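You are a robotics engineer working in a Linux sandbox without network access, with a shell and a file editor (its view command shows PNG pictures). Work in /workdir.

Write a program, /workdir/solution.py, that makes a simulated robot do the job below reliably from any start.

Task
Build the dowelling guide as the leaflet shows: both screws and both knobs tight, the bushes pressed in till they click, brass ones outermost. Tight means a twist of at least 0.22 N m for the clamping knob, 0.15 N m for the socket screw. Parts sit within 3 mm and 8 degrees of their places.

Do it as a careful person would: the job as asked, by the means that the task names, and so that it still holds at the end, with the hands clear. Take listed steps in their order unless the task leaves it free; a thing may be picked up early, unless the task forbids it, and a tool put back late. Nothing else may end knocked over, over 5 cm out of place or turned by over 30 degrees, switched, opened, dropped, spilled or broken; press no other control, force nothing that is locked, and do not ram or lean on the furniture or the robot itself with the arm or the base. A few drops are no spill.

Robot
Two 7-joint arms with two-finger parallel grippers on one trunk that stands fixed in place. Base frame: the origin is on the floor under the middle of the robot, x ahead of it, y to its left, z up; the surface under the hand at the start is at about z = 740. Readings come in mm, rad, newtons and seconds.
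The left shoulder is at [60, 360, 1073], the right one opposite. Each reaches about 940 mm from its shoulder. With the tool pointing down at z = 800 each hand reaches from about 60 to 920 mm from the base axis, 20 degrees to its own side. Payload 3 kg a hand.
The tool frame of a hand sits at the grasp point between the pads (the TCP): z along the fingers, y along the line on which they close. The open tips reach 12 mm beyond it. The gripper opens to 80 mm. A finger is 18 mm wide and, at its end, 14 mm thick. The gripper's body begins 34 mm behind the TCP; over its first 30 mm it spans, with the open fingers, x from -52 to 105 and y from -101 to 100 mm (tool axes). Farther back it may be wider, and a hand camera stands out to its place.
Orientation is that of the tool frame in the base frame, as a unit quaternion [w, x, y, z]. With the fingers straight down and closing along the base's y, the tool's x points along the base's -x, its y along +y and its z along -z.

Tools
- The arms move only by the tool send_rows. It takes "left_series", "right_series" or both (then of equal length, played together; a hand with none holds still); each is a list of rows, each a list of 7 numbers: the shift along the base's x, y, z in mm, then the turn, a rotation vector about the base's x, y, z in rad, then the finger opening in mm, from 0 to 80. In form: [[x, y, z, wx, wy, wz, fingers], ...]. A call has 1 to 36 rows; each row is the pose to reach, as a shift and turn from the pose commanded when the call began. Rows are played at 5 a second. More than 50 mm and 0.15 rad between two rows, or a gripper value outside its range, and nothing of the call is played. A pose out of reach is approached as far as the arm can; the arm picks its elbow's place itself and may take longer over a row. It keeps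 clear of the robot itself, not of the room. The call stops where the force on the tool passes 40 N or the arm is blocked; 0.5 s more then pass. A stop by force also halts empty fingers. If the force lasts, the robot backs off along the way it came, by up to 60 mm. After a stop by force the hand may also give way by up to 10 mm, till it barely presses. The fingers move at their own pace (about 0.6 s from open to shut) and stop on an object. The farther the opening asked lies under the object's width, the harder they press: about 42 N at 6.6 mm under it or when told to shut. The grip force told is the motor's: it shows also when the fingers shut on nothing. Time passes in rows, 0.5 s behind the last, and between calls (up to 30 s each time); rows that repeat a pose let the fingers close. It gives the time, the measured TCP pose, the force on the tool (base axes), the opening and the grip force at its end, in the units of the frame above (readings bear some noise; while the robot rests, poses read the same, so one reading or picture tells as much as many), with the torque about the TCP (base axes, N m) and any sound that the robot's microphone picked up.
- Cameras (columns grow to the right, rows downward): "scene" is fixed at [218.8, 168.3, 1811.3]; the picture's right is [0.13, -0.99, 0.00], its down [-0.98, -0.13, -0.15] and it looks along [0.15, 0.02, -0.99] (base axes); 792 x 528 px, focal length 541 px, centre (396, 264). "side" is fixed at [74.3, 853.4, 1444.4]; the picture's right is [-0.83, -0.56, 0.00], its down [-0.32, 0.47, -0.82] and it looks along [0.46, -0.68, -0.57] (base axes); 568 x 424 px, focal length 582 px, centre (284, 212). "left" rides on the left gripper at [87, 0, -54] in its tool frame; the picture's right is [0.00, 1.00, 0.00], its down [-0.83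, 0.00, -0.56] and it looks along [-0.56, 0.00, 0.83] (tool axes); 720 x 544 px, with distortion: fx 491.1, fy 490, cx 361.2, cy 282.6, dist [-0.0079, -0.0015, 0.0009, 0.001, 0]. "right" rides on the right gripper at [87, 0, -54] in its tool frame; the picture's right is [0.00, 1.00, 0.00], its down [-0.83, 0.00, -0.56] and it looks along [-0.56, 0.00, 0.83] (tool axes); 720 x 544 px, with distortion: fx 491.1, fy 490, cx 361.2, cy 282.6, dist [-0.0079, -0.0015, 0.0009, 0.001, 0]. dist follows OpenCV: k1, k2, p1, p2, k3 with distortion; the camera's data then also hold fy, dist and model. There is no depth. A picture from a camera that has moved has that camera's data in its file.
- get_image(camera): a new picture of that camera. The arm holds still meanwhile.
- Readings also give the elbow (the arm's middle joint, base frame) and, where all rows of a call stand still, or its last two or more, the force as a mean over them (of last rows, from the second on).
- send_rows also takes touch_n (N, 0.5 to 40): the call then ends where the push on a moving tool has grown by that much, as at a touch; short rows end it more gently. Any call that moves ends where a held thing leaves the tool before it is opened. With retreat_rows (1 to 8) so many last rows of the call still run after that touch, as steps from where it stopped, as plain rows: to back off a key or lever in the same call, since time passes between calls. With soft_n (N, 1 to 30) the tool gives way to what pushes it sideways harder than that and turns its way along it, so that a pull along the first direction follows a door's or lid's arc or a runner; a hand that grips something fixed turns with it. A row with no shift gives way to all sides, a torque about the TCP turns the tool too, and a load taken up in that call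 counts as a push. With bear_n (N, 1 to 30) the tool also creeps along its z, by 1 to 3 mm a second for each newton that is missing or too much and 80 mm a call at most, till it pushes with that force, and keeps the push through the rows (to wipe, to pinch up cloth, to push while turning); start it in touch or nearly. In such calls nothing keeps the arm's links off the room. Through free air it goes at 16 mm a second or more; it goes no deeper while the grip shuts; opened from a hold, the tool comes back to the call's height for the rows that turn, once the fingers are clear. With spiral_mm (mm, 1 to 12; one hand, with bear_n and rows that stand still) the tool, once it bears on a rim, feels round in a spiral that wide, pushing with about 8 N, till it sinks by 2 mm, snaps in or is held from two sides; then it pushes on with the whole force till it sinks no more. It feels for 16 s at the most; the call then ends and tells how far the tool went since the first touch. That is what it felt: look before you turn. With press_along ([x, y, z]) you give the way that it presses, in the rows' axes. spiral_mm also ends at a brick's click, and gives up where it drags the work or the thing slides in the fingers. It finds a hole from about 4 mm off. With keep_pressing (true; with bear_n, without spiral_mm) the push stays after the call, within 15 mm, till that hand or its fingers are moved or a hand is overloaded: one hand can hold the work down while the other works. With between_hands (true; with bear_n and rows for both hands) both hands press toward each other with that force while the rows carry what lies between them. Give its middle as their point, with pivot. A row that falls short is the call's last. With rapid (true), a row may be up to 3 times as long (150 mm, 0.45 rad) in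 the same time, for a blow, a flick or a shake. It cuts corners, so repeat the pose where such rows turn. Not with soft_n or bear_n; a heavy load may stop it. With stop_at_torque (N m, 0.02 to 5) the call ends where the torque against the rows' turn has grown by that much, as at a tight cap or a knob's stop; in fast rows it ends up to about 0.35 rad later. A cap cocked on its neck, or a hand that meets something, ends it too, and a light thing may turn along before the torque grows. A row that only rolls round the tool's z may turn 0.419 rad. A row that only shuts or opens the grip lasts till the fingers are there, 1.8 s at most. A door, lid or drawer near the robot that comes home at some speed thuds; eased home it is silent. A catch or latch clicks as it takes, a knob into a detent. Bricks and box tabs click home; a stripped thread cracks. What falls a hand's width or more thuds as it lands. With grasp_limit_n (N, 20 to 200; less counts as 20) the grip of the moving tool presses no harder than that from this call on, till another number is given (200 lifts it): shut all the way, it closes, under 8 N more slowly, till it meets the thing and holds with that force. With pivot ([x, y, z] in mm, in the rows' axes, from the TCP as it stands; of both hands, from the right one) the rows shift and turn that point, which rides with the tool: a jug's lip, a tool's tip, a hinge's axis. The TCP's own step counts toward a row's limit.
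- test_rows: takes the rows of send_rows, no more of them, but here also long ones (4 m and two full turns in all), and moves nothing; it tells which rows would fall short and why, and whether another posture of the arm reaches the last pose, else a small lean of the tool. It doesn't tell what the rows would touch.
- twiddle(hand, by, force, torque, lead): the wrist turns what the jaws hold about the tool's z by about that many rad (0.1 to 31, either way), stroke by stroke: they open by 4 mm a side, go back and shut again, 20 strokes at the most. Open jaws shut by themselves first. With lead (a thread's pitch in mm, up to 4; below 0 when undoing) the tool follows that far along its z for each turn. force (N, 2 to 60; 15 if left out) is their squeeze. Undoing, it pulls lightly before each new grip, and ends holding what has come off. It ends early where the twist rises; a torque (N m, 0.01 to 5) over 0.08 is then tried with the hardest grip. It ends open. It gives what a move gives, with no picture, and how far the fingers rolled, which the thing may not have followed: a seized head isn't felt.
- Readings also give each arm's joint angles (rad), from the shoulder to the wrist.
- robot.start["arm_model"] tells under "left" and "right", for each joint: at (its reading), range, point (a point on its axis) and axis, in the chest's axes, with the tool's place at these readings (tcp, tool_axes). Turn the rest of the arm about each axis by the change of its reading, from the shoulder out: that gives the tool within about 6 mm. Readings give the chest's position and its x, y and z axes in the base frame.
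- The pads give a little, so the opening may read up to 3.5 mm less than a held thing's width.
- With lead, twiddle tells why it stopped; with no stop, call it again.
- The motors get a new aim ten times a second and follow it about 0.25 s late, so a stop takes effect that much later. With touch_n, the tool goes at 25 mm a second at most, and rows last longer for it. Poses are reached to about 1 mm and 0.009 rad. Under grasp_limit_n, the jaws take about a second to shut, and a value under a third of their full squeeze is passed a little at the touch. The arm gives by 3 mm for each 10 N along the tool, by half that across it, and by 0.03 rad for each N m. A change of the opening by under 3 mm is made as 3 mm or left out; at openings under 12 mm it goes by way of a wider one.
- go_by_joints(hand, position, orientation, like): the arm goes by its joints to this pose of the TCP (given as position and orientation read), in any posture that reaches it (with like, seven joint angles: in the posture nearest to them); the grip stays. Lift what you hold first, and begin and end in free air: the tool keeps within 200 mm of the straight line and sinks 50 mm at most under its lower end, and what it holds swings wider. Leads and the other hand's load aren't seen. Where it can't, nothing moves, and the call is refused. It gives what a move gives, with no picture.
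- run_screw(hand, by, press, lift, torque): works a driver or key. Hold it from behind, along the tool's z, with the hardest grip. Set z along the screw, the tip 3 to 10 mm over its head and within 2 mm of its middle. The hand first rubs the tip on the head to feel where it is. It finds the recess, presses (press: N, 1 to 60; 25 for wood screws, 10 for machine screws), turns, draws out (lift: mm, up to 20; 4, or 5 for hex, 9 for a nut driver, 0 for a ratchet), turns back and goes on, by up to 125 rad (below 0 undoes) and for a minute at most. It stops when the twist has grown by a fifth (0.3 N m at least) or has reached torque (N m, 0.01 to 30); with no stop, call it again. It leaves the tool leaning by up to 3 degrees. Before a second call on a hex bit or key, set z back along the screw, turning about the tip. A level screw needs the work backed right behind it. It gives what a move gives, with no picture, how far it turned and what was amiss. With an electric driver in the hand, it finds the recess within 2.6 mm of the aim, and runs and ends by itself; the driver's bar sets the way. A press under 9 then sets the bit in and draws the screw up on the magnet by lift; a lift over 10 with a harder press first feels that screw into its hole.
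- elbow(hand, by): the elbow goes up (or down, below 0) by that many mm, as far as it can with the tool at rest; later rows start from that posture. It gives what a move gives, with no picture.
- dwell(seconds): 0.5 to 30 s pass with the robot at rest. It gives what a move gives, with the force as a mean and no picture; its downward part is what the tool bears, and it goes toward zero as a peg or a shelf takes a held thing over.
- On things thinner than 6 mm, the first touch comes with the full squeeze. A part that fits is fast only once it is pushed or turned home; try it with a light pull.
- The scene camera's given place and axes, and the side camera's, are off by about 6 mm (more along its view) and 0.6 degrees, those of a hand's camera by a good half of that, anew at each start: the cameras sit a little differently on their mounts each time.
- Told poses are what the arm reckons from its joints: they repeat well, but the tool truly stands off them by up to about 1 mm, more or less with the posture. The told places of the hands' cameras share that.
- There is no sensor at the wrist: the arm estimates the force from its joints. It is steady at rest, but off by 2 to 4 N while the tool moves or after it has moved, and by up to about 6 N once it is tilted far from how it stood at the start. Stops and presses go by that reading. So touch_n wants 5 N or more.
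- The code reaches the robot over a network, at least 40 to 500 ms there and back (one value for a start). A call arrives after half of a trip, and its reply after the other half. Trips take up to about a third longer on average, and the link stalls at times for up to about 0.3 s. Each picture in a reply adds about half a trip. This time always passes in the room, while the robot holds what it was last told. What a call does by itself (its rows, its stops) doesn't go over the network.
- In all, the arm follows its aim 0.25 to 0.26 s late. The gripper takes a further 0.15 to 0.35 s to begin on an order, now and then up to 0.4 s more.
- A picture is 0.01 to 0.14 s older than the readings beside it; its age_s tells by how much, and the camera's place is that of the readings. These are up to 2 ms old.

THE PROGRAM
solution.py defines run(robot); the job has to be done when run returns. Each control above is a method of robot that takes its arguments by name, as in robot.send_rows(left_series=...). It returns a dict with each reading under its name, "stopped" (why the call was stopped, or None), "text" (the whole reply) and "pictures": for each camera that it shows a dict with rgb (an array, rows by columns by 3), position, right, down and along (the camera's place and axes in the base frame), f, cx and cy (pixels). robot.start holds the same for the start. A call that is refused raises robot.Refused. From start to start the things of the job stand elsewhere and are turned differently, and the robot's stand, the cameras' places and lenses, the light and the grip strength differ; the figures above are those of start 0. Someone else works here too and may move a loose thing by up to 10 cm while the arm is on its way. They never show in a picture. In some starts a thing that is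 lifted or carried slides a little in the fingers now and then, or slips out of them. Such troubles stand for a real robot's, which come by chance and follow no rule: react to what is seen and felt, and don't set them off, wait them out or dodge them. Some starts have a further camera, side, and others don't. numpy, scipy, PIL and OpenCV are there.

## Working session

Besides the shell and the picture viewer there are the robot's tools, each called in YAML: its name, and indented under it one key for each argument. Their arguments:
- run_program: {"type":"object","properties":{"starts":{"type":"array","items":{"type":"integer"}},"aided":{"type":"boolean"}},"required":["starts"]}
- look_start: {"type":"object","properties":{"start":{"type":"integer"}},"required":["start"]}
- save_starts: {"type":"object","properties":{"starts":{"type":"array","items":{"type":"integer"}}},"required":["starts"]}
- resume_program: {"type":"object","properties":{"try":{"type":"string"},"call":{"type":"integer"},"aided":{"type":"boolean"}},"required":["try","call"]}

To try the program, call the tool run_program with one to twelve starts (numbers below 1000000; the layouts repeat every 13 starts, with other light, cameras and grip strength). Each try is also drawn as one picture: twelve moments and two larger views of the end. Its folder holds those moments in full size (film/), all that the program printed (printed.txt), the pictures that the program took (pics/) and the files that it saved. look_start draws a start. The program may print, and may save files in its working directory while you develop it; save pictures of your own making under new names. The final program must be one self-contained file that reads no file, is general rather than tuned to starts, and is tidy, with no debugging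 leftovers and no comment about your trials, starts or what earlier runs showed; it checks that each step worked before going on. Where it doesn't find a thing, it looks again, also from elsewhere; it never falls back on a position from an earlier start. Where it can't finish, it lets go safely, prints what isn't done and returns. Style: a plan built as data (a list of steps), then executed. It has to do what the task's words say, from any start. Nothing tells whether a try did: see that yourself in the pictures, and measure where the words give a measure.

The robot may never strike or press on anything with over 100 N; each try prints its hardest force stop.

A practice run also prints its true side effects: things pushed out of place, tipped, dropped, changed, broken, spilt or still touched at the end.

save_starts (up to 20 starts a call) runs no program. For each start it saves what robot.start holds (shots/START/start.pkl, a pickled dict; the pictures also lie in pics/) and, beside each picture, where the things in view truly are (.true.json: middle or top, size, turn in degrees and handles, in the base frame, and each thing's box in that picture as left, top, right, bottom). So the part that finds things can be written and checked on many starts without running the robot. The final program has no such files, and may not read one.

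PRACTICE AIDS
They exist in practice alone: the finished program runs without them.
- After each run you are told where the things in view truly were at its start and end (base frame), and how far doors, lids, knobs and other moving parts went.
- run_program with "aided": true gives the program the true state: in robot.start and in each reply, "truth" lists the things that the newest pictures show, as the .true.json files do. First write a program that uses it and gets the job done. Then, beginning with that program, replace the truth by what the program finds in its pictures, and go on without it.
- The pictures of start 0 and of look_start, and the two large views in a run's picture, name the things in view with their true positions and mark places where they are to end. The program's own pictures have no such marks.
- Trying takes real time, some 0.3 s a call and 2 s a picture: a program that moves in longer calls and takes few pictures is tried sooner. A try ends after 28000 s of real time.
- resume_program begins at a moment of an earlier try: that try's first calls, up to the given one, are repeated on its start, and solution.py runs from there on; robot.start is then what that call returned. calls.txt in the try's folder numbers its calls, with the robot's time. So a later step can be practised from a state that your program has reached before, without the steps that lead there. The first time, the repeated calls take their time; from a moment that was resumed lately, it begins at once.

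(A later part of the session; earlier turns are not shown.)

run_program:
  starts: [179,172,167,168,170,173,175,177]
  aided: true

```text
start 179: the program ran to its end; ended at 1912 s after 1036 calls; force stops 3, the hardest at 47 N; side effects: none; picture: runs/043_start179/film.png
truly, at the start (base frame, mm): 
truly, at the end (base frame, mm): dowelling guide base middle [534.0, 12.0, 788.0], turned -90.0 degrees; aluminium stop bar middle [562.0, 12.0, 784.0], turned -90.0 degrees; blue guide plate middle [515.0, 11.0, 805.0], turned -90.0 degrees; spacer block middle [515.0, 97.0, 789.0], turned 90.0 degrees; wide washer middle [514.0, 98.0, 811.0], turned 171.0 degrees; spacer block middle [515.0, -75.0, 789.0], turned -90.0 degrees; wide washer middle [514.0, -74.0, 811.0], turned -147.0 degrees; clamping knob middle [515.0, 98.0, 825.0], turned 152.0 degrees; socket screw middle [563.0, 58.0, 785.0], turned 38.0 degrees; clamping knob middle [514.0, -74.0, 825.0], turned -29.0 degrees; socket screw middle [562.0, -34.0, 785.0], turned 43.0 degrees; brass bush middle [515.0, 65.0, 810.0], turned 157.0 degrees; steel bush middle [515.0, -7.0, 810.0], turned -173.0 degrees; steel bush middle [515.0, 29.0, 810.0], turned -141.0 degrees; brass bush middle [515.0, -43.0, 810.0], turned -112.0 degrees; cork rubbing block middle [422.0, 423.0, 758.0], turned -82.0 degrees
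The dowelling guide is built.
last step 23 calls 1036 sim 1911.7 real 3068 cpu 376

start 172: the program ran to its end; ended at 1835 s after 1048 calls; force stops 4, the hardest at 46 N; side effects: none; picture: runs/043_start172/film.png
truly, at the start (base frame, mm): dowelling guide base middle [481.0, 115.0, 788.0], turned -90.0 degrees; aluminium stop bar middle [575.0, 115.0, 761.0], turned -90.0 degrees; blue guide plate middle [382.0, 115.0, 757.0], turned -90.0 degrees; spacer block middle [269.0, 324.0, 761.0], turned 65.0 degrees; wide washer middle [492.0, 300.0, 767.0], turned -90.0 degrees; spacer block middle [310.0, -50.0, 763.0], turned -85.0 degrees; wide washer middle [548.0, 300.0, 767.0], turned -90.0 degrees; clamping knob middle [365.0, 260.0, 765.0], turned 93.0 degrees; socket screw middle [643.0, 145.0, 745.0], turned 52.0 degrees; clamping knob middle [646.0, -1.0, 755.0], turned -103.0 degrees; socket screw middle [262.0, 143.0, 748.0], turned -55.0 degrees; brass bush middle [581.0, 230.0, 762.0], turned -57.0 degrees; steel bush middle [265.0, -58.0, 753.0], turned 126.0 degrees; steel bush middle [239.0, 10.0, 750.0], turned 15.0 degrees; brass bush middle [263.0, 184.0, 753.0], turned -29.0 degrees; t-handle hex key middle [582.0, -75.0, 810.0], turned -90.0 degrees
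truly, at the end (base frame, mm): dowelling guide base middle [484.0, 116.0, 788.0], turned -92.0 degrees; aluminium stop bar middle [512.0, 115.0, 784.0], turned -92.0 degrees; blue guide plate middle [464.0, 117.0, 805.0], turned -92.0 degrees; spacer block middle [467.0, 202.0, 789.0], turned -2.0 degrees; wide washer middle [466.0, 202.0, 811.0], turned -121.0 degrees; spacer block middle [461.0, 31.0, 789.0], turned -2.0 degrees; wide washer middle [461.0, 31.0, 811.0], turned -178.0 degrees; clamping knob middle [466.0, 203.0, 825.0], turned 88.0 degrees; socket screw middle [510.0, 69.0, 785.0], turned 177.0 degrees; clamping knob middle [461.0, 31.0, 825.0], turned 30.0 degrees; socket screw middle [513.0, 161.0, 785.0], turned 130.0 degrees; brass bush middle [465.0, 171.0, 810.0], turned -105.0 degrees; steel bush middle [463.0, 99.0, 810.0], turned 128.0 degrees; steel bush middle [464.0, 135.0, 810.0], turned -128.0 degrees; brass bush middle [462.0, 63.0, 810.0], turned -72.0 degrees; pale filler stick middle [366.0, 457.0, 765.0], turned 90.0 degrees
set a knob on its stud: the fingers shut to 40.0 mm on the knob
set a knob on its stud: the fingers shut to 40.5 mm on the knob
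press a steel bush in: the steel bush does not sit in the fingers as it should
The dowelling guide is built.
last step 23 calls 1048 sim 1834.8 real 2752 cpu 235

start 167: the program ran to its end; ended at 2735 s after 1265 calls; force stops 5, the hardest at 44 N; side effects: none; picture: runs/043_start167/film.png
truly, at the start (base frame, mm): dowelling guide base middle [481.0, 65.0, 788.0], turned -90.0 degrees; aluminium stop bar middle [590.0, 47.0, 761.0], turned 70.0 degrees; blue guide plate middle [382.0, 65.0, 757.0], turned -90.0 degrees; spacer block middle [252.0, 50.0, 754.0], turned -141.0 degrees; wide washer middle [492.0, 250.0, 767.0], turned -90.0 degrees; spacer block middle [261.0, -65.0, 758.0], turned -62.0 degrees; wide washer middle [548.0, 250.0, 767.0], turned -90.0 degrees; clamping knob middle [346.0, 297.0, 765.0], turned 134.0 degrees; socket screw middle [565.0, -55.0, 757.0], turned -51.0 degrees; clamping knob middle [305.0, -157.0, 765.0], turned -31.0 degrees; socket screw middle [250.0, -125.0, 747.0], turned 148.0 degrees; brass bush middle [569.0, 207.0, 762.0], turned 21.0 degrees; steel bush middle [513.0, 202.0, 762.0], turned 28.0 degrees; steel bush middle [383.0, -115.0, 762.0], turned -98.0 degrees; brass bush middle [262.0, 327.0, 749.0], turned 7.0 degrees; t-handle hex key middle [582.0, -125.0, 810.0], turned -90.0 degrees
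truly, at the end (base frame, mm): dowelling guide base middle [484.0, 63.0, 788.0], turned -90.0 degrees; aluminium stop bar middle [512.0, 62.0, 784.0], turned 90.0 degrees; blue guide plate middle [464.0, 63.0, 805.0], turned -90.0 degrees; spacer block middle [464.0, 149.0, 789.0], turned 0.0 degrees; wide washer middle [465.0, 149.0, 811.0], turned 178.0 degrees; spacer block middle [464.0, -23.0, 789.0], turned -90.0 degrees; wide washer middle [464.0, -23.0, 811.0], turned 150.0 degrees; clamping knob middle [465.0, 149.0, 825.0], turned 151.0 degrees; socket screw middle [512.0, 16.0, 785.0], turned 112.0 degrees; clamping knob middle [464.0, -23.0, 825.0], turned -88.0 degrees; socket screw middle [513.0, 108.0, 785.0], turned -97.0 degrees; brass bush middle [465.0, 117.0, 810.0], turned 53.0 degrees; steel bush middle [464.0, 81.0, 810.0], turned 66.0 degrees; steel bush middle [464.0, 45.0, 810.0], turned -123.0 degrees; brass bush middle [464.0, 9.0, 810.0], turned 22.0 degrees; cork rubbing block middle [372.0, 473.0, 758.0], turned -82.0 degrees
The dowelling guide is built.
last step 23 calls 1265 sim 2735.1 real 3884 cpu 725

start 168: the program ran to its end; ended at 1405 s after 732 calls; force stops 3, the hardest at 45 N; side effects: none; picture: runs/043_start168/film.png
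truly, at the start (base frame, mm): dowelling guide base middle [581.0, -85.0, 788.0], turned -90.0 degrees; aluminium stop bar middle [675.0, -85.0, 761.0], turned -90.0 degrees; blue guide plate middle [482.0, -85.0, 757.0], turned -90.0 degrees; spacer block middle [384.0, 49.0, 763.0], turned 113.0 degrees; wide washer middle [592.0, 100.0, 767.0], turned -90.0 degrees; spacer block middle [408.0, -279.0, 763.0], turned -110.0 degrees; wide washer middle [648.0, 100.0, 767.0], turned -90.0 degrees; clamping knob middle [475.0, 157.0, 765.0], turned -124.0 degrees; socket screw middle [370.0, -161.0, 753.0], turned 165.0 degrees; clamping knob middle [492.0, -303.0, 765.0], turned -86.0 degrees; socket screw middle [436.0, -141.0, 757.0], turned -131.0 degrees; brass bush middle [392.0, -88.0, 762.0], turned 0.0 degrees; steel bush middle [674.0, -183.0, 762.0], turned -124.0 degrees; steel bush middle [356.0, -281.0, 753.0], turned -103.0 degrees; brass bush middle [430.0, 30.0, 762.0], turned -21.0 degrees; t-handle hex key middle [682.0, -275.0, 810.0], turned -90.0 degrees
truly, at the end (base frame, mm): dowelling guide base middle [587.0, -80.0, 788.0], turned -89.0 degrees; aluminium stop bar middle [615.0, -79.0, 784.0], turned -89.0 degrees; blue guide plate middle [566.0, -80.0, 805.0], turned -90.0 degrees; spacer block middle [566.0, 6.0, 789.0], turned 180.0 degrees; wide washer middle [566.0, 6.0, 811.0], turned 171.0 degrees; spacer block middle [567.0, -166.0, 789.0], turned -89.0 degrees; wide washer middle [567.0, -165.0, 811.0], turned -163.0 degrees; clamping knob middle [566.0, 6.0, 825.0], turned -157.0 degrees; socket screw middle [615.0, -126.0, 785.0], turned 86.0 degrees; clamping knob middle [567.0, -166.0, 825.0], turned -97.0 degrees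; socket screw middle [614.0, -34.0, 785.0], turned -123.0 degrees; brass bush middle [567.0, -134.0, 810.0], turned 17.0 degrees; steel bush middle [566.0, -62.0, 810.0], turned -143.0 degrees; steel bush middle [567.0, -98.0, 810.0], turned -38.0 degrees; brass bush middle [566.0, -26.0, 810.0], turned -21.0 degrees; caddy middle [542.0, -451.0, 755.0], turned -90.0 degrees
The dowelling guide is built.
last step 23 calls 732 sim 1405.0 real 2619 cpu 104

start 170: the program ran to its end; ended at 1914 s after 975 calls; force stops 3, the hardest at 45 N; side effects: none; picture: runs/043_start170/film.png
truly, at the start (base frame, mm): dowelling guide base middle [539.0, 47.0, 788.0], turned -79.0 degrees; aluminium stop bar middle [670.0, 105.0, 752.0], turned -92.0 degrees; blue guide plate middle [432.0, 65.0, 757.0], turned -90.0 degrees; spacer block middle [329.0, 210.0, 763.0], turned 40.0 degrees; wide washer middle [542.0, 250.0, 767.0], turned -90.0 degrees; spacer block middle [319.0, -165.0, 761.0], turned 107.0 degrees; wide washer middle [598.0, 250.0, 767.0], turned -90.0 degrees; clamping knob middle [474.0, 245.0, 765.0], turned -98.0 degrees; socket screw middle [296.0, -80.0, 746.0], turned -61.0 degrees; clamping knob middle [366.0, 40.0, 765.0], turned -173.0 degrees; socket screw middle [522.0, -92.0, 757.0], turned -108.0 degrees; brass bush middle [448.0, -149.0, 762.0], turned -112.0 degrees; steel bush middle [313.0, 298.0, 753.0], turned -65.0 degrees; steel bush middle [283.0, 143.0, 750.0], turned 68.0 degrees; brass bush middle [647.0, -38.0, 762.0], turned -90.0 degrees; dark filler stick middle [416.0, 357.0, 765.0], turned 90.0 degrees
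truly, at the end (base frame, mm): dowelling guide base middle [539.0, 47.0, 788.0], turned -79.0 degrees; aluminium stop bar middle [566.0, 53.0, 784.0], turned -79.0 degrees; blue guide plate middle [519.0, 44.0, 805.0], turned -79.0 degrees; spacer block middle [503.0, 128.0, 789.0], turned 11.0 degrees; wide washer middle [503.0, 128.0, 811.0], turned -171.0 degrees; spacer block middle [535.0, -41.0, 789.0], turned 101.0 degrees; wide washer middle [535.0, -41.0, 811.0], turned 178.0 degrees; clamping knob middle [503.0, 128.0, 825.0], turned 167.0 degrees; socket screw middle [558.0, 98.0, 785.0], turned 141.0 degrees; clamping knob middle [535.0, -41.0, 825.0], turned 162.0 degrees; socket screw middle [575.0, 7.0, 785.0], turned -144.0 degrees; brass bush middle [529.0, -9.0, 810.0], turned -90.0 degrees; steel bush middle [522.0, 26.0, 810.0], turned 37.0 degrees; steel bush middle [516.0, 62.0, 810.0], turned -148.0 degrees; brass bush middle [509.0, 97.0, 810.0], turned -9.0 degrees; cork rubbing block middle [422.0, 473.0, 758.0], turned -82.0 degrees
press a brass bush in: the brass bush is no longer where it was
The dowelling guide is built.
last step 23 calls 975 sim 1913.5 real 3111 cpu 210

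start 173: the program ran to its end; ended at 1979 s after 1047 calls; force stops 3, the hardest at 47 N; side effects: none; picture: runs/043_start173/film.png
truly, at the start (base frame, mm): dowelling guide base middle [531.0, -85.0, 788.0], turned -90.0 degrees; aluminium stop bar middle [641.0, -48.0, 761.0], turned 54.0 degrees; blue guide plate middle [432.0, -85.0, 757.0], turned -90.0 degrees; spacer block middle [341.0, 48.0, 763.0], turned 158.0 degrees; wide washer middle [542.0, 100.0, 767.0], turned -90.0 degrees; spacer block middle [359.0, -190.0, 763.0], turned -10.0 degrees; wide washer middle [598.0, 100.0, 767.0], turned -90.0 degrees; clamping knob middle [405.0, 146.0, 765.0], turned 76.0 degrees; socket screw middle [672.0, -143.0, 748.0], turned -99.0 degrees; clamping knob middle [342.0, -247.0, 765.0], turned -117.0 degrees; socket screw middle [542.0, -231.0, 757.0], turned -30.0 degrees; brass bush middle [604.0, 51.0, 762.0], turned -111.0 degrees; steel bush middle [290.0, -77.0, 750.0], turned -14.0 degrees; steel bush middle [334.0, -147.0, 762.0], turned -95.0 degrees; brass bush middle [665.0, -208.0, 753.0], turned -107.0 degrees; t-handle hex key middle [632.0, -275.0, 810.0], turned -90.0 degrees
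truly, at the end (base frame, mm): dowelling guide base middle [532.0, -83.0, 788.0], turned -91.0 degrees; aluminium stop bar middle [560.0, -84.0, 784.0], turned 89.0 degrees; blue guide plate middle [512.0, -83.0, 805.0], turned -91.0 degrees; spacer block middle [514.0, 3.0, 789.0], turned 177.0 degrees; wide washer middle [514.0, 3.0, 811.0], turned -162.0 degrees; spacer block middle [511.0, -169.0, 789.0], turned 0.0 degrees; wide washer middle [511.0, -169.0, 811.0], turned -164.0 degrees; clamping knob middle [514.0, 3.0, 825.0], turned 90.0 degrees; socket screw middle [561.0, -38.0, 785.0], turned -110.0 degrees; clamping knob middle [511.0, -169.0, 825.0], turned -149.0 degrees; socket screw middle [559.0, -130.0, 785.0], turned 113.0 degrees; brass bush middle [513.0, -29.0, 810.0], turned -104.0 degrees; steel bush middle [512.0, -101.0, 810.0], turned 171.0 degrees; steel bush middle [513.0, -65.0, 810.0], turned -53.0 degrees; brass bush middle [512.0, -137.0, 810.0], turned -62.0 degrees; caddy middle [492.0, -451.0, 755.0], turned -90.0 degrees
press a steel bush in: the steel bush is no longer where it was
press a steel bush in: the steel bush slipped out of the left hand
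The dowelling guide is built.
last step 23 calls 1047 sim 1978.4 real 3201 cpu 253

start 175: the program ran to its end; ended at 1780 s after 949 calls; force stops 3, the hardest at 45 N; side effects: none; picture: runs/043_start175/film.png
truly, at the start (base frame, mm): dowelling guide base middle [531.0, -35.0, 788.0], turned -90.0 degrees; aluminium stop bar middle [625.0, -35.0, 761.0], turned -90.0 degrees; blue guide plate middle [432.0, -35.0, 757.0], turned -90.0 degrees; spacer block middle [308.0, 103.0, 754.0], turned -94.0 degrees; wide washer middle [542.0, 150.0, 767.0], turned -90.0 degrees; spacer block middle [425.0, -209.0, 763.0], turned 33.0 degrees; wide washer middle [598.0, 150.0, 767.0], turned -90.0 degrees; clamping knob middle [315.0, 183.0, 756.0], turned 82.0 degrees; socket screw middle [540.0, -192.0, 757.0], turned 178.0 degrees; clamping knob middle [312.0, -114.0, 756.0], turned -88.0 degrees; socket screw middle [618.0, -146.0, 757.0], turned 92.0 degrees; brass bush middle [375.0, 170.0, 762.0], turned 78.0 degrees; steel bush middle [339.0, -2.0, 762.0], turned 79.0 degrees; steel bush middle [356.0, -43.0, 762.0], turned -90.0 degrees; brass bush middle [500.0, -172.0, 762.0], turned -55.0 degrees; t-handle hex key middle [632.0, -225.0, 810.0], turned -90.0 degrees
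truly, at the end (base frame, mm): dowelling guide base middle [532.0, -35.0, 788.0], turned -89.0 degrees; aluminium stop bar middle [560.0, -34.0, 784.0], turned -89.0 degrees; blue guide plate middle [512.0, -35.0, 805.0], turned -89.0 degrees; spacer block middle [511.0, 51.0, 789.0], turned -179.0 degrees; wide washer middle [511.0, 51.0, 811.0], turned 121.0 degrees; spacer block middle [514.0, -121.0, 789.0], turned 91.0 degrees; wide washer middle [514.0, -121.0, 811.0], turned -147.0 degrees; clamping knob middle [511.0, 51.0, 825.0], turned 84.0 degrees; socket screw middle [561.0, -80.0, 785.0], turned 86.0 degrees; clamping knob middle [514.0, -121.0, 825.0], turned -155.0 degrees; socket screw middle [560.0, 12.0, 785.0], turned -156.0 degrees; brass bush middle [513.0, -89.0, 810.0], turned 67.0 degrees; steel bush middle [512.0, -53.0, 810.0], turned 50.0 degrees; steel bush middle [512.0, -17.0, 810.0], turned -35.0 degrees; brass bush middle [511.0, 19.0, 810.0], turned -83.0 degrees; cork rubbing block middle [422.0, 373.0, 758.0], turned -82.0 degrees
set a socket screw in the bar: the socket screw slipped out of the right hand
put the guide plate on the studs: the guide plate is no longer where it was
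The dowelling guide is built.
last step 23 calls 949 sim 1780.1 real 2781 cpu 213

start 177: the program ran to its end; ended at 1408 s after 774 calls; force stops 4, the hardest at 46 N; side effects: none; picture: runs/043_start177/film.png
truly, at the start (base frame, mm): dowelling guide base middle [581.0, -85.0, 788.0], turned -90.0 degrees; aluminium stop bar middle [700.0, -84.0, 761.0], turned -96.0 degrees; blue guide plate middle [482.0, -85.0, 757.0], turned -90.0 degrees; spacer block middle [507.0, 56.0, 763.0], turned 14.0 degrees; wide washer middle [592.0, 100.0, 767.0], turned -90.0 degrees; spacer block middle [410.0, -176.0, 763.0], turned -175.0 degrees; wide washer middle [648.0, 100.0, 767.0], turned -90.0 degrees; clamping knob middle [530.0, 117.0, 765.0], turned -89.0 degrees; socket screw middle [651.0, 47.0, 757.0], turned 24.0 degrees; clamping knob middle [411.0, -45.0, 765.0], turned -76.0 degrees; socket screw middle [452.0, -293.0, 757.0], turned 98.0 degrees; brass bush middle [428.0, 123.0, 762.0], turned -27.0 degrees; steel bush middle [655.0, -63.0, 762.0], turned -103.0 degrees; steel bush middle [384.0, -302.0, 762.0], turned 133.0 degrees; brass bush middle [361.0, -145.0, 753.0], turned -83.0 degrees; t-handle hex key middle [682.0, -275.0, 810.0], turned -90.0 degrees
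truly, at the end (base frame, mm): dowelling guide base middle [584.0, -87.0, 788.0], turned -91.0 degrees; aluminium stop bar middle [612.0, -88.0, 784.0], turned -92.0 degrees; blue guide plate middle [564.0, -86.0, 805.0], turned -91.0 degrees; spacer block middle [566.0, -1.0, 789.0], turned -1.0 degrees; wide washer middle [566.0, 0.0, 811.0], turned 169.0 degrees; spacer block middle [562.0, -172.0, 789.0], turned -91.0 degrees; wide washer middle [562.0, -172.0, 811.0], turned -164.0 degrees; clamping knob middle [566.0, -1.0, 825.0], turned -151.0 degrees; socket screw middle [613.0, -42.0, 785.0], turned -156.0 degrees; clamping knob middle [562.0, -172.0, 825.0], turned -89.0 degrees; socket screw middle [611.0, -134.0, 785.0], turned -147.0 degrees; brass bush middle [565.0, -32.0, 810.0], turned -41.0 degrees; steel bush middle [565.0, -68.0, 810.0], turned 162.0 degrees; steel bush middle [564.0, -104.0, 810.0], turned 172.0 degrees; brass bush middle [563.0, -140.0, 810.0], turned -68.0 degrees; caddy middle [542.0, -451.0, 755.0], turned -90.0 degrees
put a spacer on its stud: the spacer slipped out of the left hand
The dowelling guide is built.
last step 23 calls 774 sim 1408.0 real 2460 cpu 108
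```

```bash
cd /workdir && ls runs | grep ^043 && diff -r src scratch/src_043 && echo same && cat scratch/z5.py && timeout 200 python3 scratch/z5.py 043_start179 043_start167 043_start173
```

```text
043_start167
043_start168
043_start170
043_start172
043_start173
043_start175
043_start177
043_start179
same
exec(open('/workdir/scratch/v2.py').read())
for run in sys.argv[1:]:
    L=load(run); out=[]
    for l in L[::max(1,len(L)//12)]:
        b=[R for n,p,R,s,h in l['world'] if n=='base']
        al=[np.abs(R@R.T-np.eye(3)).max() for n,p,R,s,h in l['world']]
        if b: out.append('%.0e/%.0e'%(np.abs(b[0]@b[0].T-np.eye(3)).max(),max(al)))
    print(run,*out)
043_start179 1e-16/8e-16 1e-16/8e-16 1e-16/8e-16 1e-16/8e-16 2e-16/8e-16 2e-16/8e-16 4e-16/9e-16 2e-15/2e-15 2e-15/2e-15 1e-16/9e-16 4e-16/9e-16
043_start167 2e-16/8e-16 2e-16/8e-16 2e-16/8e-16 3e-16/8e-16 4e-16/8e-16 2e-16/8e-16 2e-16/8e-16 2e-16/8e-16 2e-16/8e-16 2e-16/9e-16 2e-16/9e-16
043_start173 1e-15/1e-15 1e-16/9e-16 1e-16/9e-16 1e-16/9e-16 2e-16/9e-16 2e-16/1e-15 2e-15/2e-15 2e-16/1e-15 2e-16/1e-15 2e-16/1e-15 2e-16/1e-15
```

```bash
cd /workdir && for r in runs/043_*; do echo == $r; grep -c . $r/trace.txt; grep -n "PRINT\|Traceback" $r/trace.txt | cut -c1-160; grep -c "^plan_drag" $r/trace.txt; done; grep "^STEP" runs/043_start167/trace.txt
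```

```text
== runs/043_start167
1509
1509:PRINT The dowelling guide is built.
2
== runs/043_start168
954
954:PRINT The dowelling guide is built.
0
== runs/043_start170
1255
1157:PRINT press a brass bush in: the brass bush is no longer where it was
1255:PRINT The dowelling guide is built.
2
== runs/043_start172
1327
740:PRINT set a knob on its stud: the fingers shut to 40.0 mm on the knob
813:PRINT set a knob on its stud: the fingers shut to 40.5 mm on the knob
1109:PRINT press a steel bush in: the steel bush does not sit in the fingers as it should
1327:PRINT The dowelling guide is built.
0
== runs/043_start173
1369
1082:PRINT press a steel bush in: the steel bush is no longer where it was
1206:PRINT press a steel bush in: the steel bush slipped out of the left hand
1369:PRINT The dowelling guide is built.
2
== runs/043_start175
1236
148:PRINT set a socket screw in the bar: the socket screw slipped out of the right hand
690:PRINT put the guide plate on the studs: the guide plate is no longer where it was
1236:PRINT The dowelling guide is built.
2
== runs/043_start177
1018
433:PRINT put a spacer on its stud: the spacer slipped out of the left hand
1018:PRINT The dowelling guide is built.
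0
== runs/043_start179
1321
1321:PRINT The dowelling guide is built.
3
STEP 0 find the base and the parts call 0 t 0.0 real 0
STEP 1 lay the stop bar in the recess call 57 t 70.1 real 129
STEP 2 set a socket screw in the bar call 75 t 115.0 real 172
STEP 3 run a socket screw in call 148 t 302.6 real 492
STEP 4 set a socket screw in the bar call 184 t 380.4 real 630
STEP 5 run a socket screw in call 260 t 555.5 real 912
STEP 6 tighten a socket screw call 295 t 629.9 real 1052
STEP 7 tighten a socket screw call 314 t 675.7 real 1121
STEP 8 put the hex key back in its stand call 325 t 706.5 real 1184
STEP 9 put a spacer on its stud call 345 t 731.4 real 1217
STEP 10 put a spacer on its stud call 374 t 775.9 real 1275
STEP 11 put the guide plate on the studs call 406 t 825.3 real 1344
STEP 12 put a washer on its stud call 429 t 857.3 real 1389
STEP 13 put a washer on its stud call 449 t 885.6 real 1425
STEP 14 set a knob on its stud call 471 t 915.0 real 1463
STEP 15 tighten a knob call 490 t 939.9 real 1495
STEP 16 set a knob on its stud call 565 t 1067.9 real 1855
STEP 17 tighten a knob call 584 t 1092.8 real 1890
STEP 18 press a brass bush in call 660 t 1224.7 real 2233
STEP 19 press a steel bush in call 712 t 1308.2 real 2346
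STEP 20 press a steel bush in call 771 t 1419.8 real 2482
STEP 21 press a brass bush in call 801 t 1462.8 real 2545
STEP 22 take the hands away call 1263 t 2731.3 real 3882
```

```bash
cd /workdir && awk '/^STEP 21/{f=1} f' runs/043_start167/trace.txt | grep -E "^(plan_|inspect|set_aside|hand_over|refit_load|survey)|test " | cut -c1-210 | head -110
```

```text
plan_pick cost 90.5 right p[259.  328.5 760.6] lean 14 yaw 87 held[ 2.4  8.9 14.8] psi 75 w 19.8 o 27.8 moved [0. 0. 0.]  cpu 11.0
   #805 test right hand would fall short: row 9, 10, 11, 12, 13, 14, 15, 16, 17 (row 9: the arm would meet the other arm; short by 1.0 mm and 0.122 rad; no clear posture reaches the last pose from here; it does
   #809 test right hand would fall short: row 20, 21, 22 (row 20: the arm would meet the other arm; short by 41.0 mm and 0.105 rad; no clear posture reaches the last pose from here; it does with the tool turned
inspect RAISED []
plan_pick cost 90.5 right p[259.  328.5 760.6] lean 14 yaw 87 held[ 2.4  8.9 14.8] psi 75 w 19.8 o 27.8 moved [0. 0. 0.]  cpu 15.3
   #810 test right hand would fall short: row 29 (row 29: the arm would meet the other arm; short by 10.0 mm and 0.052 rad; another posture of the arm reaches the last pose)
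   #812 test right hand would fall short: row 29 (row 29: the arm would meet the other arm; short by 10.0 mm and 0.052 rad; another posture of the arm reaches the last pose)
inspect RAISED []
plan_pick cost 90.5 right p[259.  328.5 760.6] lean 14 yaw 87 held[ 2.4  8.9 14.8] psi 75 w 19.8 o 27.8 moved [0. 0. 0.]  cpu 14.7
   #816 test right hand would fall short: row 11, 12, 13, 14, 15, 16, 17 (row 11: the arm would meet the other arm; short by 0.0 mm and 0.122 rad; no clear posture reaches the last pose from here; it does with 
   #820 test right hand would fall short: row 20, 21, 22 (row 20: the arm would meet the other arm; short by 32.0 mm and 0.087 rad; no clear posture reaches the last pose from here; it does with the tool turned
inspect RAISED []
plan_pick cost 90.5 right p[259.  328.5 760.6] lean 14 yaw 87 held[ 2.4  8.9 14.8] psi 75 w 19.8 o 27.8 moved [0. 0. 0.]  cpu 14.4
   #824 test right hand would fall short: row 17, 18, 19, 20, 21, 22, 23, 24 (row 17: the arm would meet the other arm; short by 0.0 mm and 0.07 rad; no clear posture reaches the last pose from here; it does wi
   #828 test right hand would fall short: row 20, 21, 22 (row 20: the arm would meet the other arm; short by 32.0 mm and 0.07 rad; no clear posture reaches the last pose from here; it does with the tool turned 
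inspect RAISED []
plan_pick cost 90.5 right p[259.  328.5 760.6] lean 14 yaw 87 held[ 2.4  8.9 14.8] psi 75 w 19.8 o 27.8 moved [0. 0. 0.]  cpu 15.7
   #832 test right hand would fall short: row 4, 5, 6, 7, 8, 9, 10, 11, 12, 13, 14, 15, 16, 17, 18, 19 (row 4: the arm would meet the other arm; short by 1.0 mm and 0.052 rad; no clear posture reaches the last 
   #836 test right hand would fall short: row 20, 21, 22, 23, 24 (row 20: the arm would meet the other arm; short by 42.0 mm and 0.122 rad; no clear posture reaches the last pose from here)
inspect RAISED []
plan_pick cost 90.5 right p[259.  328.5 760.6] lean 14 yaw 87 held[ 2.4  8.9 14.8] psi 75 w 19.8 o 27.8 moved [0. 0. 0.]  cpu 16.7
inspect True brass bush [261.9 327.  748.4] yaw 179.6 tilt 71.3 err[-0.1  0.  -0.6] yaw 7.0 tilt 73 moved [ 0.5  0.7 -2.3] [0.95] cpu 0.5
plan_pick cost 104.9 right p[255.7 327.1 759.7] lean 29 yaw 170 held[ 6.4 11.2  9.9] psi 90 w 19.8 o 35.8 moved [0. 0. 0.]  cpu 6.0
   #848 test right hand would fall short: row 3, 4, 5, 6, 7, 8, 9, 10, 11, 12, 13, 14, 15, 16, 17, 18, 19 (row 3: the arm would meet the other arm; short by 1.0 mm and 0.105 rad; no clear posture reaches the la
   #852 test right hand would fall short: row 12, 13, 14, 15, 16, 17, 18, 19, 20 (row 12: the arm would meet the other arm; short by 34.0 mm and 0.122 rad; no clear posture reaches the last pose from here; it d
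plan_pick cost 109.5 right p[259.9 339.7 761.8] lean 18 yaw 85 held[ 2.3  8.6 26.2] psi 83 w 19.8 o 24.8 moved [0. 0. 0.]  cpu 7.3
inspect True brass bush [262.  327.  748.2] yaw 178.5 tilt 71.5 err[-0.   0.  -0.8] yaw 7.0 tilt 73 moved [ 0.1  0.  -0.2] [0.93] cpu 0.5
plan_pick cost 107.3 right p[261.4 325.3 763.1] lean 43 yaw 165 held[ 0.8 15.   9.9] psi 90 w 19.8 o 39.8 moved [0. 0. 0.]  cpu 4.6
   #864 test right hand would fall short: row 3, 4, 5, 6, 7, 8, 9, 10, 11, 12, 13, 14, 15, 16, 17, 18, 19, 20 (row 3: the arm would meet the other arm; short by 3.0 mm and 0.262 rad; no clear posture reaches th
   #868 test right hand would fall short: row 11, 12, 13, 14, 15, 16, 17, 18, 19, 20 (row 11: the arm would meet the other arm; short by 12.0 mm and 0.035 rad; no clear posture reaches the last pose from here; 
plan_pick cost 109.5 right p[250.8 325.3 760.7] lean 18 yaw 175 held[11.1 12.6  9.9] psi 90 w 19.8 o 31.8 moved [0. 0. 0.]  cpu 7.0
inspect True brass bush [261.9 327.2 748.1] yaw -180.0 tilt 71.4 err[-0.1  0.2 -0.9] yaw 7.0 tilt 73 moved [-0.   0.2 -0.1] [0.91] cpu 0.5
plan_pick cost 112.1 right p[253.  324.8 762.2] lean 18 yaw 176 held[ 9.  14.2  9.9] psi 90 w 19.8 o 31.8 moved [0. 0. 0.]  cpu 5.3
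   #880 test right hand would fall short: row 10, 11, 12, 13, 14, 15, 16, 17, 18, 19 (row 10: the arm would meet the other arm; short by 2.0 mm and 0.157 rad; no clear posture reaches the last pose from here; i
   #884 test right hand would fall short: row 13, 14, 15, 16, 17, 18, 19, 20 (row 13: the arm would meet the other arm; short by 12.0 mm and 0.052 rad; no clear posture reaches the last pose from here; it does 
plan_pick cost 113.9 right p[259.4 340.8 762.6] lean 24 yaw 87 held[ 2.5  9.4 27.4] psi 90 w 19.8 o 24.8 moved [0. 0. 0.]  cpu 7.3
inspect True brass bush [262.1 327.2 748.2] yaw 177.7 tilt 71.0 err[ 0.1  0.2 -0.8] yaw 7.0 tilt 73 moved [ 0.2 -0.   0.1] [0.93] cpu 0.6
plan_pick cost 114.0 right p[259.9 340.7 762.8] lean 24 yaw 86 held[ 2.5  9.4 27.4] psi 90 w 19.8 o 24.8 moved [0. 0. 0.]  cpu 4.6
   #896 test right hand would fall short: row 12, 13, 14, 15, 16, 17, 18, 19, 20, 21, 22, 23, 24, 25, 26, 27 (row 12: the arm would meet the other arm; short by 1.0 mm and 0.087 rad; no clear posture reaches th
   #900 test right hand would fall short: row 20, 21, 22, 23, 24, 25, 26, 27, 28, 29, 30, 31, 32, 33 (row 20: the arm would meet the other arm; short by 25.0 mm and 0.052 rad; no clear posture reaches the last 
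plan_pick cost 115.6 right p[259.9 340.7 762.8] lean 24 yaw 266 held[ 2.5  9.4 27.4] psi 90 w 19.8 o 24.8 moved [0. 0. 0.]  cpu 5.9
inspect True brass bush [262.  326.9 748.3] yaw 178.2 tilt 71.2 err[ 0.  -0.1 -0.7] yaw 7.0 tilt 73 moved [-0.1 -0.3  0.1] [0.93] cpu 0.5
plan_pick cost 111.3 right p[260.  339.5 761.7] lean 18 yaw 265 held[ 2.3  8.6 26.2] psi 82 w 19.8 o 24.8 moved [0. 0. 0.]  cpu 4.6
   #912 test right hand would fall short: row 15, 16, 17, 18, 19, 20, 21, 22, 23, 24, 25 (row 15: the arm would meet the other arm; short by 0.0 mm and 0.07 rad; no clear posture reaches the last pose from here
   #916 test right hand would fall short: row 18, 19, 20, 21, 22, 23, 24, 25 (row 18: the arm would meet the other arm; short by 26.0 mm and 0.14 rad; no clear posture reaches the last pose from here; it does w
plan_pick cost 113.6 right p[250.9 325.  760.8] lean 18 yaw -5 held[11.1 12.6  9.9] psi 90 w 19.8 o 31.8 moved [0. 0. 0.]  cpu 5.7
inspect True brass bush [262.  327.  748.3] yaw 179.8 tilt 70.8 err[ 0.  -0.  -0.7] yaw 7.0 tilt 73 moved [ 0.   0.1 -0. ] [0.94] cpu 0.5
plan_pick cost 114.3 left p[259.9 339.5 761.7] lean 19 yaw -274 held[ 2.3  8.6 26.2] psi 83 w 19.8 o 24.8 moved [0. 0. 0.]  cpu 4.2
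   #931 test left hand would fall short: row 8, 9, 10, 11, 12, 13, 14, 15, 16, 17, 18, 19, 20, 21, 22, 23, 24, 25, 26, 27 (row 8: joint 2, 4 at its end (1 is at the shoulder); short by 7.0 mm and 0.035 rad; no 
   #933 test left hand would fall short: row 8, 9, 10, 11, 12, 13, 14, 15, 16, 17, 18, 19, 20, 21, 22, 23, 24, 25, 26, 27 (row 8: joint 2, 4 at its end (1 is at the shoulder); short by 9.0 mm and 0.035 rad; no 
plan_pick cost 114.6 left p[259.9 339.5 761.7] lean 19 yaw -94 held[ 2.3  8.6 26.2] psi 82 w 19.8 o 24.8 moved [0. 0. 0.]  cpu 5.1
inspect True brass bush [262.1 327.1 748.3] yaw 178.2 tilt 71.1 err[ 0.1  0.1 -0.7] yaw 7.0 tilt 73 moved [0.  0.2 0.1] [0.91] cpu 0.6
plan_pick cost 116.2 left p[260.  340.7 762.9] lean 24 yaw -94 held[ 2.5  9.4 27.4] psi 90 w 19.8 o 24.8 moved [0. 0. 0.]  cpu 4.0
   #947 test left hand would fall short: row 9, 10, 11, 12, 13, 14, 15, 16, 17, 18, 19, 20, 21, 22, 23, 24, 25, 26, 27, 28, 29 (row 9: the arm would meet the robot's body; short by 16.0 mm and 0.087 rad; no cle
   #949 test left hand would fall short: row 9, 10, 11, 12, 13, 14, 15, 16, 17, 18, 19, 20, 21, 22, 23, 24, 25, 26, 27, 28, 29 (row 9: the arm would meet the robot's body; short by 16.0 mm and 0.087 rad; no cle
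plan_pick cost 119.3 left p[259.  333.4 763.2] lean 44 yaw -91 held[ 3.2 12.1 20.5] psi 112 w 19.8 o 24.8 moved [0. 0. 0.]  cpu 4.2
inspect True brass bush [261.8 326.9 748.5] yaw 179.7 tilt 71.4 err[-0.2 -0.1 -0.5] yaw 7.0 tilt 73 moved [-0.2 -0.2  0.1] [0.92] cpu 0.5
plan_pick cost 113.5 right p[250.7 325.1 761. ] lean 18 yaw -4 held[11.1 12.6  9.9] psi 90 w 19.8 o 31.8 moved [0. 0. 0.]  cpu 3.8
   #961 test right hand would fall short: row 8, 9, 10, 11, 12, 13, 14, 15, 16, 17, 18, 19, 20 (row 8: the arm would meet the other arm; short by 11.0 mm and 0.035 rad; no clear posture reaches the last pose fr
   #965 test right hand would fall short: row 20, 21, 22, 23, 24, 25, 26, 27, 28, 29, 30, 31, 32, 33 (row 20: the arm would meet the other arm; short by 5.0 mm and 0.0 rad; no clear posture reaches the last pos
plan_pick cost 119.2 left p[258.7 333.2 763.3] lean 44 yaw -90 held[ 3.2 12.1 20.5] psi 112 w 19.8 o 24.8 moved [0. 0. 0.]  cpu 4.4
inspect True brass bush [262.1 327.  748.3] yaw 180.0 tilt 71.8 err[ 0.1  0.  -0.7] yaw 7.0 tilt 73 moved [ 0.3  0.1 -0.2] [0.91] cpu 0.5
plan_pick cost 119.2 left p[259.  333.4 763.1] lean 43 yaw -90 held[ 3.2 12.1 20.5] psi 112 w 19.8 o 24.8 moved [0. 0. 0.]  cpu 3.3
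   #979 test left hand would fall short: row 10, 11, 12, 13, 14, 15, 16, 17, 18, 19, 20, 21, 22, 23, 24, 25, 26, 27, 28, 29, 30, 31 (row 10: the arm would meet the robot's body; short by 8.0 mm and 0.052 rad; n
   #981 test left hand would fall short: row 10, 11, 12, 13, 14, 15, 16, 17, 18, 19, 20, 21, 22, 23, 24, 25, 26, 27, 28, 29, 30, 31 (row 10: the arm would meet the robot's body; short by 8.0 mm and 0.052 rad; n
plan_pick cost 126.3 left p[250.5 325.2 760.2] lean 13 yaw -182 held[11.7 12.   9.9] psi 90 w 19.8 o 28.8 moved [0. 0. 0.]  cpu 3.6
inspect True brass bush [262.  327.1 748.5] yaw 179.0 tilt 70.9 err[ 0.   0.1 -0.5] yaw 7.0 tilt 73 moved [-0.1  0.1  0.2] [0.92] cpu 0.5
plan_pick cost 127.0 left p[255.1 324.7 761.9] lean 13 yaw -183 held[ 6.8 13.7  9.9] psi 90 w 19.8 o 28.8 moved [0. 0. 0.]  cpu 3.3
plan_drag right [263.4 338.1 774.4] lean 12 shift [-18.4  15.4   0. ] moved [0. 0. 0.]  cpu 5.3
   #993 test right hand would fall short: row 18, 19 (row 18: the arm would meet the robot's body; short by 24.0 mm and 0.0 rad; no clear posture reaches the last pose from here; it does with the tool turned by
   #997 test right hand would fall short: row 28, 29 (row 28: the arm would meet the robot's body; short by 24.0 mm and 0.0 rad; no clear posture reaches the last pose from here; it does with the tool turned by
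plan_pick cost 127.0 left p[255.1 324.7 761.9] lean 13 yaw -183 held[ 6.8 13.7  9.9] psi 90 w 19.8 o 28.8 moved [0. 0. 0.]  cpu 3.6
inspect True brass bush [262.  326.9 748.4] yaw 179.5 tilt 71.3 err[ 0.  -0.1 -0.6] yaw 7.0 tilt 73 moved [ 0.  -0.1 -0.1] [0.92] cpu 0.5
plan_pick cost 126.0 left p[250.4 325.  760.3] lean 13 yaw -182 held[11.7 12.   9.9] psi 90 w 19.8 o 28.8 moved [0. 0. 0.]  cpu 3.2
plan_drag right [265.8 336.8 774.4] lean 12 shift [-18.4  15.4   0. ] moved [0. 0. 0.]  cpu 5.4
survey 
plan_pick cost 51.3 right p[245.  329.6 755. ] lean 11 yaw 91 held[ 0.   6.2 -3.4] psi 98 w 14 o 26 moved [0. 0. 0.]  cpu 10.8
inspect True brass bush [245.7 344.2 748.5] yaw 179.9 tilt 87.9 err[ 0.7 -0.8 -0.5] yaw 1.0 tilt 90 moved [ 0.8  1.  -1.1] [0.92] cpu 0.6
plan_pick cost 50.9 right p[245.7 330.7 754.2] lean 10 yaw 90 held[ 0.   6.2 -3.4] psi 98 w 14 o 26 moved [0. 0. 0.]  cpu 5.2
   #1065 test right hand would fall short: row 18, 19, 20, 21, 22, 23, 24, 25 (row 18: the arm would meet the robot's body; short by 8.0 mm and 0.0 rad; no clear posture reaches the last pose from here; it does
   #1069 test right hand would fall short: row 26, 27, 28, 29, 30, 31, 32, 33 (row 26: the arm would meet the robot's body; short by 5.0 mm and 0.0 rad; no clear posture reaches the last pose from here; it does
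plan_pick cost 69.2 left p[245.7 339.4 754.9] lean 17 yaw -270 held[0.  6.6 5.4] psi 105 w 19.8 o 31.8 moved [0. 0. 0.]  cpu 7.0
inspect True brass bush [245.9 344.1 749. ] yaw 115.5 tilt 88.0 err[ 0.9 -0.9 -0. ] yaw 1.0 tilt 90 moved [ 0.1 -0.1  0.5] [0.47, 0.48, 0.42, 0.86, 0.86, 0.87] cpu 1.4
plan_pick cost 55.9 left p[246.  329.4 755.1] lean 17 yaw -90 held[ 0.   6.6 -4.5] psi 105 w 14 o 26 moved [0. 0. 0.]  cpu 5.0
   #1083 test left hand would fall short: row 10, 11, 12, 13, 14, 15, 16, 17, 18, 19, 20, 21, 22, 23, 24, 25, 26, 27 (row 10: joint 2, 4 at its end (1 is at the shoulder); short by 12.0 mm and 0.052 rad; anothe
   #1085 test left hand would fall short: row 10, 11, 12, 13, 14, 15, 16, 17, 18, 19, 20, 21, 22, 23, 24, 25, 26, 27 (row 10: joint 2, 4 at its end (1 is at the shoulder); short by 12.0 mm and 0.052 rad; anothe
plan_pick cost 58.6 left p[246.  329.4 755.1] lean 17 yaw -270 held[ 0.   6.6 -4.5] psi 105 w 14 o 26 moved [0. 0. 0.]  cpu 7.2
inspect True brass bush [245.7 344.2 748.7] yaw 72.3 tilt 87.4 err[ 0.7 -0.8 -0.3] yaw 1.0 tilt 90 moved [-0.2  0.1 -0.3] [0.46, 0.46, 0.43, 0.9, 0.89, 0.9] cpu 1.4
plan_pick cost 69.3 left p[245.6 339.4 755.1] lean 18 yaw -270 held[0.  6.6 5.4] psi 105 w 19.8 o 31.8 moved [0. 0. 0.]  cpu 5.6
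   #1099 test left hand would fall short: row 9, 10, 11, 12, 13, 14, 15, 16, 17, 18, 19, 20, 21, 22, 23, 24, 25, 26, 27 (row 9: the arm would meet the robot's body; short by 7.0 mm and 0.035 rad; no clear postu
   #1101 test left hand would fall short: row 9, 10, 11, 12, 13, 14, 15, 16, 17, 18, 19, 20, 21, 22, 23, 24, 25, 26, 27 (row 9: the arm would meet the robot's body; short by 7.0 mm and 0.035 rad; no clear postu
plan_pick cost 74.3 left p[245.5 329.1 753.7] lean 3 yaw -270 held[-1.5  5.5 -5. ] psi 90 w 14 o 30 moved [0. 0. 0.]  cpu 18.4
inspect True brass bush [245.7 344.1 748.6] yaw -179.8 tilt 88.0 err[ 0.7 -0.9 -0.4] yaw 1.0 tilt 90 moved [ 0.1 -0.1 -0.1] [0.91] cpu 0.5
plan_pick cost 73.3 left p[247.  329.  756.7] lean 8 yaw 90 held[ 0.   8.7 -5. ] psi 90 w 14 o 23 moved [0. 0. 0.]  cpu 16.2
   #1115 test left hand would fall short: row 11, 12, 13, 14, 15, 16, 17, 18, 19, 20, 21, 22, 23, 24, 25 (row 11: joint 2, 4 at its end (1 is at the shoulder); short by 12.0 mm and 0.052 rad; another posture of
   #1117 test left hand would fall short: row 11, 12, 13, 14, 15, 16, 17, 18, 19, 20, 21, 22, 23, 24, 25 (row 11: joint 2, 4 at its end (1 is at the shoulder); short by 12.0 mm and 0.052 rad; another posture of
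plan_pick cost 78.2 right p[244.5 327.5 756.8] lean 9 yaw 89 held[ 2.3  8.6 -6.4] psi 83 w 14 o 23 moved [0. 0. 0.]  cpu 20.0
inspect True brass bush [245.7 344.3 748.9] yaw 179.7 tilt 87.5 err[ 0.7 -0.7 -0.1] yaw 1.0 tilt 90 moved [-0.   0.1  0.2] [0.91] cpu 0.5
plan_pick cost 75.2 right p[244.4 330.  756.7] lean 8 yaw 88 held[ 2.2  8.2 -4. ] psi 83 w 14 o 23 moved [0. 0. 0.]  cpu 16.0
   #1129 test right hand would fall short: row 7, 8, 9, 10, 11, 12, 13, 14, 15, 16, 17, 18, 19, 20, 21, 22, 23, 24, 25 (row 7: the arm would meet the other arm; short by 1.0 mm and 0.052 rad; no clear posture r
   #1133 test right hand would fall short: row 20, 21, 22, 23, 24, 25, 26, 27, 28, 29, 30, 31, 32, 33, 34 (row 20: the arm would meet the other arm; short by 20.0 mm and 0.035 rad; no clear posture reaches the 
plan_pick cost 89.7 right p[240.7 344.  754.6] lean 2 yaw 180 held[5.  5.7 9.9] psi 90 w 19.8 o 27.8 moved [0. 0. 0.]  cpu 13.1
inspect True brass bush [245.9 344.1 748.5] yaw 104.9 tilt 87.9 err[ 0.9 -0.9 -0.5] yaw 1.0 tilt 90 moved [ 0.2 -0.1 -0.4] [0.46, 0.47, 0.46, 0.9, 0.89, 0.9] cpu 1.4
plan_pick cost 93.1 left p[245.8 347.6 755.9] lean 32 yaw -89 held[ 0.   7.2 13.6] psi 120 w 19.8 o 31.8 moved [0. 0. 0.]  cpu 10.3
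   #1147 test left hand would fall short: row 11, 12, 13, 14, 15, 16, 17, 18, 19, 20, 21, 22, 23, 24, 25, 26, 27, 28, 29 (row 11: the arm would meet the robot's body; short by 9.0 mm and 0.052 rad; no clear pos
   #1149 test left hand would fall short: row 11, 12, 13, 14, 15, 16, 17, 18, 19, 20, 21, 22, 23, 24, 25, 26, 27, 28, 29 (row 11: the arm would meet the robot's body; short by 9.0 mm and 0.052 rad; no clear pos
plan_pick cost 93.6 right p[240.9 343.9 754.2] lean 2 yaw 181 held[5.  5.7 9.9] psi 90 w 19.8 o 24.8 moved [0. 0. 0.]  cpu 11.7
inspect True brass bush [245.7 344.  748.8] yaw 180.0 tilt 87.9 err[ 0.7 -1.  -0.2] yaw 1.0 tilt 90 moved [-0.1 -0.1  0.3] [0.91] cpu 0.5
plan_pick cost 89.9 left p[244.4 327.4 757. ] lean 9 yaw 88 held[ 2.3  8.6 -6.4] psi 83 w 14 o 23 moved [0. 0. 0.]  cpu 16.1
   #1163 test left hand would fall short: row 9, 10, 11, 12, 13, 14, 15, 16, 17, 18, 19, 20, 21, 22, 23, 24, 25 (row 9: joint 2, 4 at its end (1 is at the shoulder); short by 25.0 mm and 0.122 rad; no clear pos
```

```bash
cd /workdir && awk '/^STEP 21/{f=1} f' runs/043_start167/trace.txt | grep -E "^(plan_|inspect|set_aside|hand_over|refit_load|survey)|test " | cut -c1-170 | sed -n '111,160p' | sed -E 's/row [0-9, ]+ \(/(/' ; echo; echo "per-run count of failed reach tests:"; for r in runs/04[0-3]_* runs/038_*; do n=$(grep -c "test .* would fall short" $r/trace.txt); s=${r##*start}; echo -n "$(basename $r)(L$((s%13))):$n "; done
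```

```text
   #1165 test left hand would fall short: (row 9: joint 2, 4 at its end (1 is at the shoulder); shor
plan_pick cost 90.2 right p[247.  327.6 759. ] lean 10 yaw 90 held[ 0.  10.8 -6.2] psi 83 w 14 o 23 moved [0. 0. 0.]  cpu 17.9
inspect True brass bush [246.1 344.3 749.1] yaw 71.1 tilt 89.1 err[ 1.1 -0.7  0.1] yaw 1.0 tilt 90 moved [0.3 0.3 0.3] [0.47, 0.49, 0.44, 0.89, 0.91, 0.9] cpu 1.3
plan_pick cost 92.0 right p[242.8 344.1 756. ] lean 45 yaw 181 held[3.3 6.8 9.9] psi 90 w 19.8 o 31.8 moved [0. 0. 0.]  cpu 16.4
   #1177 test right hand would fall short: (row 3: the arm would meet the other arm; short by 
   #1181 test right hand would fall short: (row 13: the arm would meet the other arm; short by 26.0 mm and 0.105 rad; no clear 
plan_pick cost 93.9 right p[238.6 342.8 757.7] lean 9 yaw 181 held[7.5 8.7 9.9] psi 90 w 19.8 o 35.8 moved [0. 0. 0.]  cpu 18.6
inspect True brass bush [245.7 344.1 748.6] yaw -179.9 tilt 87.8 err[ 0.7 -0.9 -0.4] yaw 1.0 tilt 90 moved [-0.4 -0.2 -0.6] [0.93] cpu 0.5
plan_pick cost 90.4 right p[240.7 343.8 755.3] lean 2 yaw 180 held[5.  6.7 9.9] psi 90 w 19.8 o 27.8 moved [0. 0. 0.]  cpu 9.9
refit_load brass bush [245.4 343.3 798.2] yaw 178.6 tilt 87.9 err[-0.6 -0.7 -0.8] yaw 1.0 tilt 87 grasp [5.4 1.  7.2] rot 89.9  [0.83] cpu 0.0
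plan_put NONE   cpu 0.0
plan_pick cost 47.8 left p[331.1 234.4 767.6] lean 0 yaw -0 held[ 0.   5.7 -2.5] psi 90 w 14 o 26 moved [0. 0. 0.]  cpu 14.7
set_aside    cpu 14.9
plan_pick cost 48.5 left p[331.7 235.3 765.9] lean 1 yaw -1 held[ 0.   5.7 -2.5] psi 90 w 14 o 26 moved [0. 0. 0.]  cpu 9.3
inspect True brass bush [346.  234.2 760.8] yaw -133.0 tilt 90.9 err[ 0.   0.2 -0.2] yaw -89.0 tilt 90 moved [ 1.8 -1.   0.5] [0.46, 0.52, 0.5, 0.91, 0.9, 0.79] cpu 1.5
plan_pick cost 47.7 left p[333.7 234.  766.7] lean 1 yaw 1 held[ 0.   5.7 -2.5] psi 90 w 14 o 26 moved [0. 0. 0.]  cpu 9.7
refit_load brass bush [364.1 233.8 811.2] yaw 91.1 tilt 89.6 err[ 1.1 -1.2 -0.8] yaw -90.0 tilt 90 grasp [-12.3  -0.2   5.9] rot 88.2  [0.75, 0.79, 0.59, 0.48, 0.49] cpu 
plan_put NONE   cpu 0.0
refit_load brass bush [441.7 -12.3 979.5] yaw 7.3 tilt 41.9 err[ 0.7 -0.3  0.5] yaw -157.0 tilt 45 grasp [-12.   -0.3   5.2] rot 85.0  [0.92] cpu 0.1
refit_load brass bush [441.9 -11.6 978.7] yaw 7.3 tilt 45.6 err[-0.1 -0.6 -0.3] yaw -157.0 tilt 45 grasp [ 0.6  0.4 15.5] rot 4.0  [0.88] cpu 0.0
hand_over cost 9.1 right p[444.2 -21.3 990. ] lean 42 yaw -85 held[ 0.  0. 24.] psi 0 w 19.8 o 29.8  [0.92, 0.88] cpu 0.4
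plan_put cost 2.0 right p[464.3   7.9 826.4] lean 4 yaw 90 held[-0.4  0.5 25.4] psi 4 w 18 o 30   cpu 0.1
plan_put cost 2.0 right p[464.3   7.9 826.4] lean 4 yaw 90 held[-0.4  0.5 25.4] psi 4 w 18 o 30   cpu 0.1
refit_load brass bush [464.7   8.3 861.1] yaw 179.6 tilt 1.9 err[-0.3  0.3 -0.9] yaw 22.0 tilt 2 grasp [ 0.7 -0.1 17.4] rot 1.9  [0.78, 0.75, 0.86, 0.43, 0.38] cpu 0.2
refit_load brass bush [464.1   8.2 824.5] yaw -179.8 tilt 0.2 err[ 0.1  0.2 -1.5] yaw 22.0 tilt 0 grasp [ 0.7 -0.  17.8] rot 1.9  [0.96] cpu 0.0

per-run count of failed reach tests:
040_start133(L3):0 040_start134(L4):0 040_start137(L7):0 040_start138(L8):0 040_start139(L9):1 040_start140(L10):0 040_start141(L11):1 040_start142(L12):0 041_start143(L0):0 041_start144(L1):0 041_start145(L2):0 041_start146(L3):6 041_start147(L4):0 041_start148(L5):0 041_start149(L6):0 041_start153(L10):0 042_start150(L7):0 042_start151(L8):0 042_start152(L9):0 042_start154(L11):3 042_start155(L12):0 042_start159(L3):4 042_start162(L6):0 042_start166(L10):0 043_start167(L11):46 043_start168(L12):0 043_start170(L1):0 043_start172(L3):0 043_start173(L4):0 043_start175(L6):0 043_start177(L8):1 043_start179(L10):0 038_start118(L1):0 038_start119(L2):0 038_start120(L3):5 038_start121(L4):0 038_start126(L9):0 038_start127(L10):1 038_start128(L11):1 038_start129(L12):0 
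```

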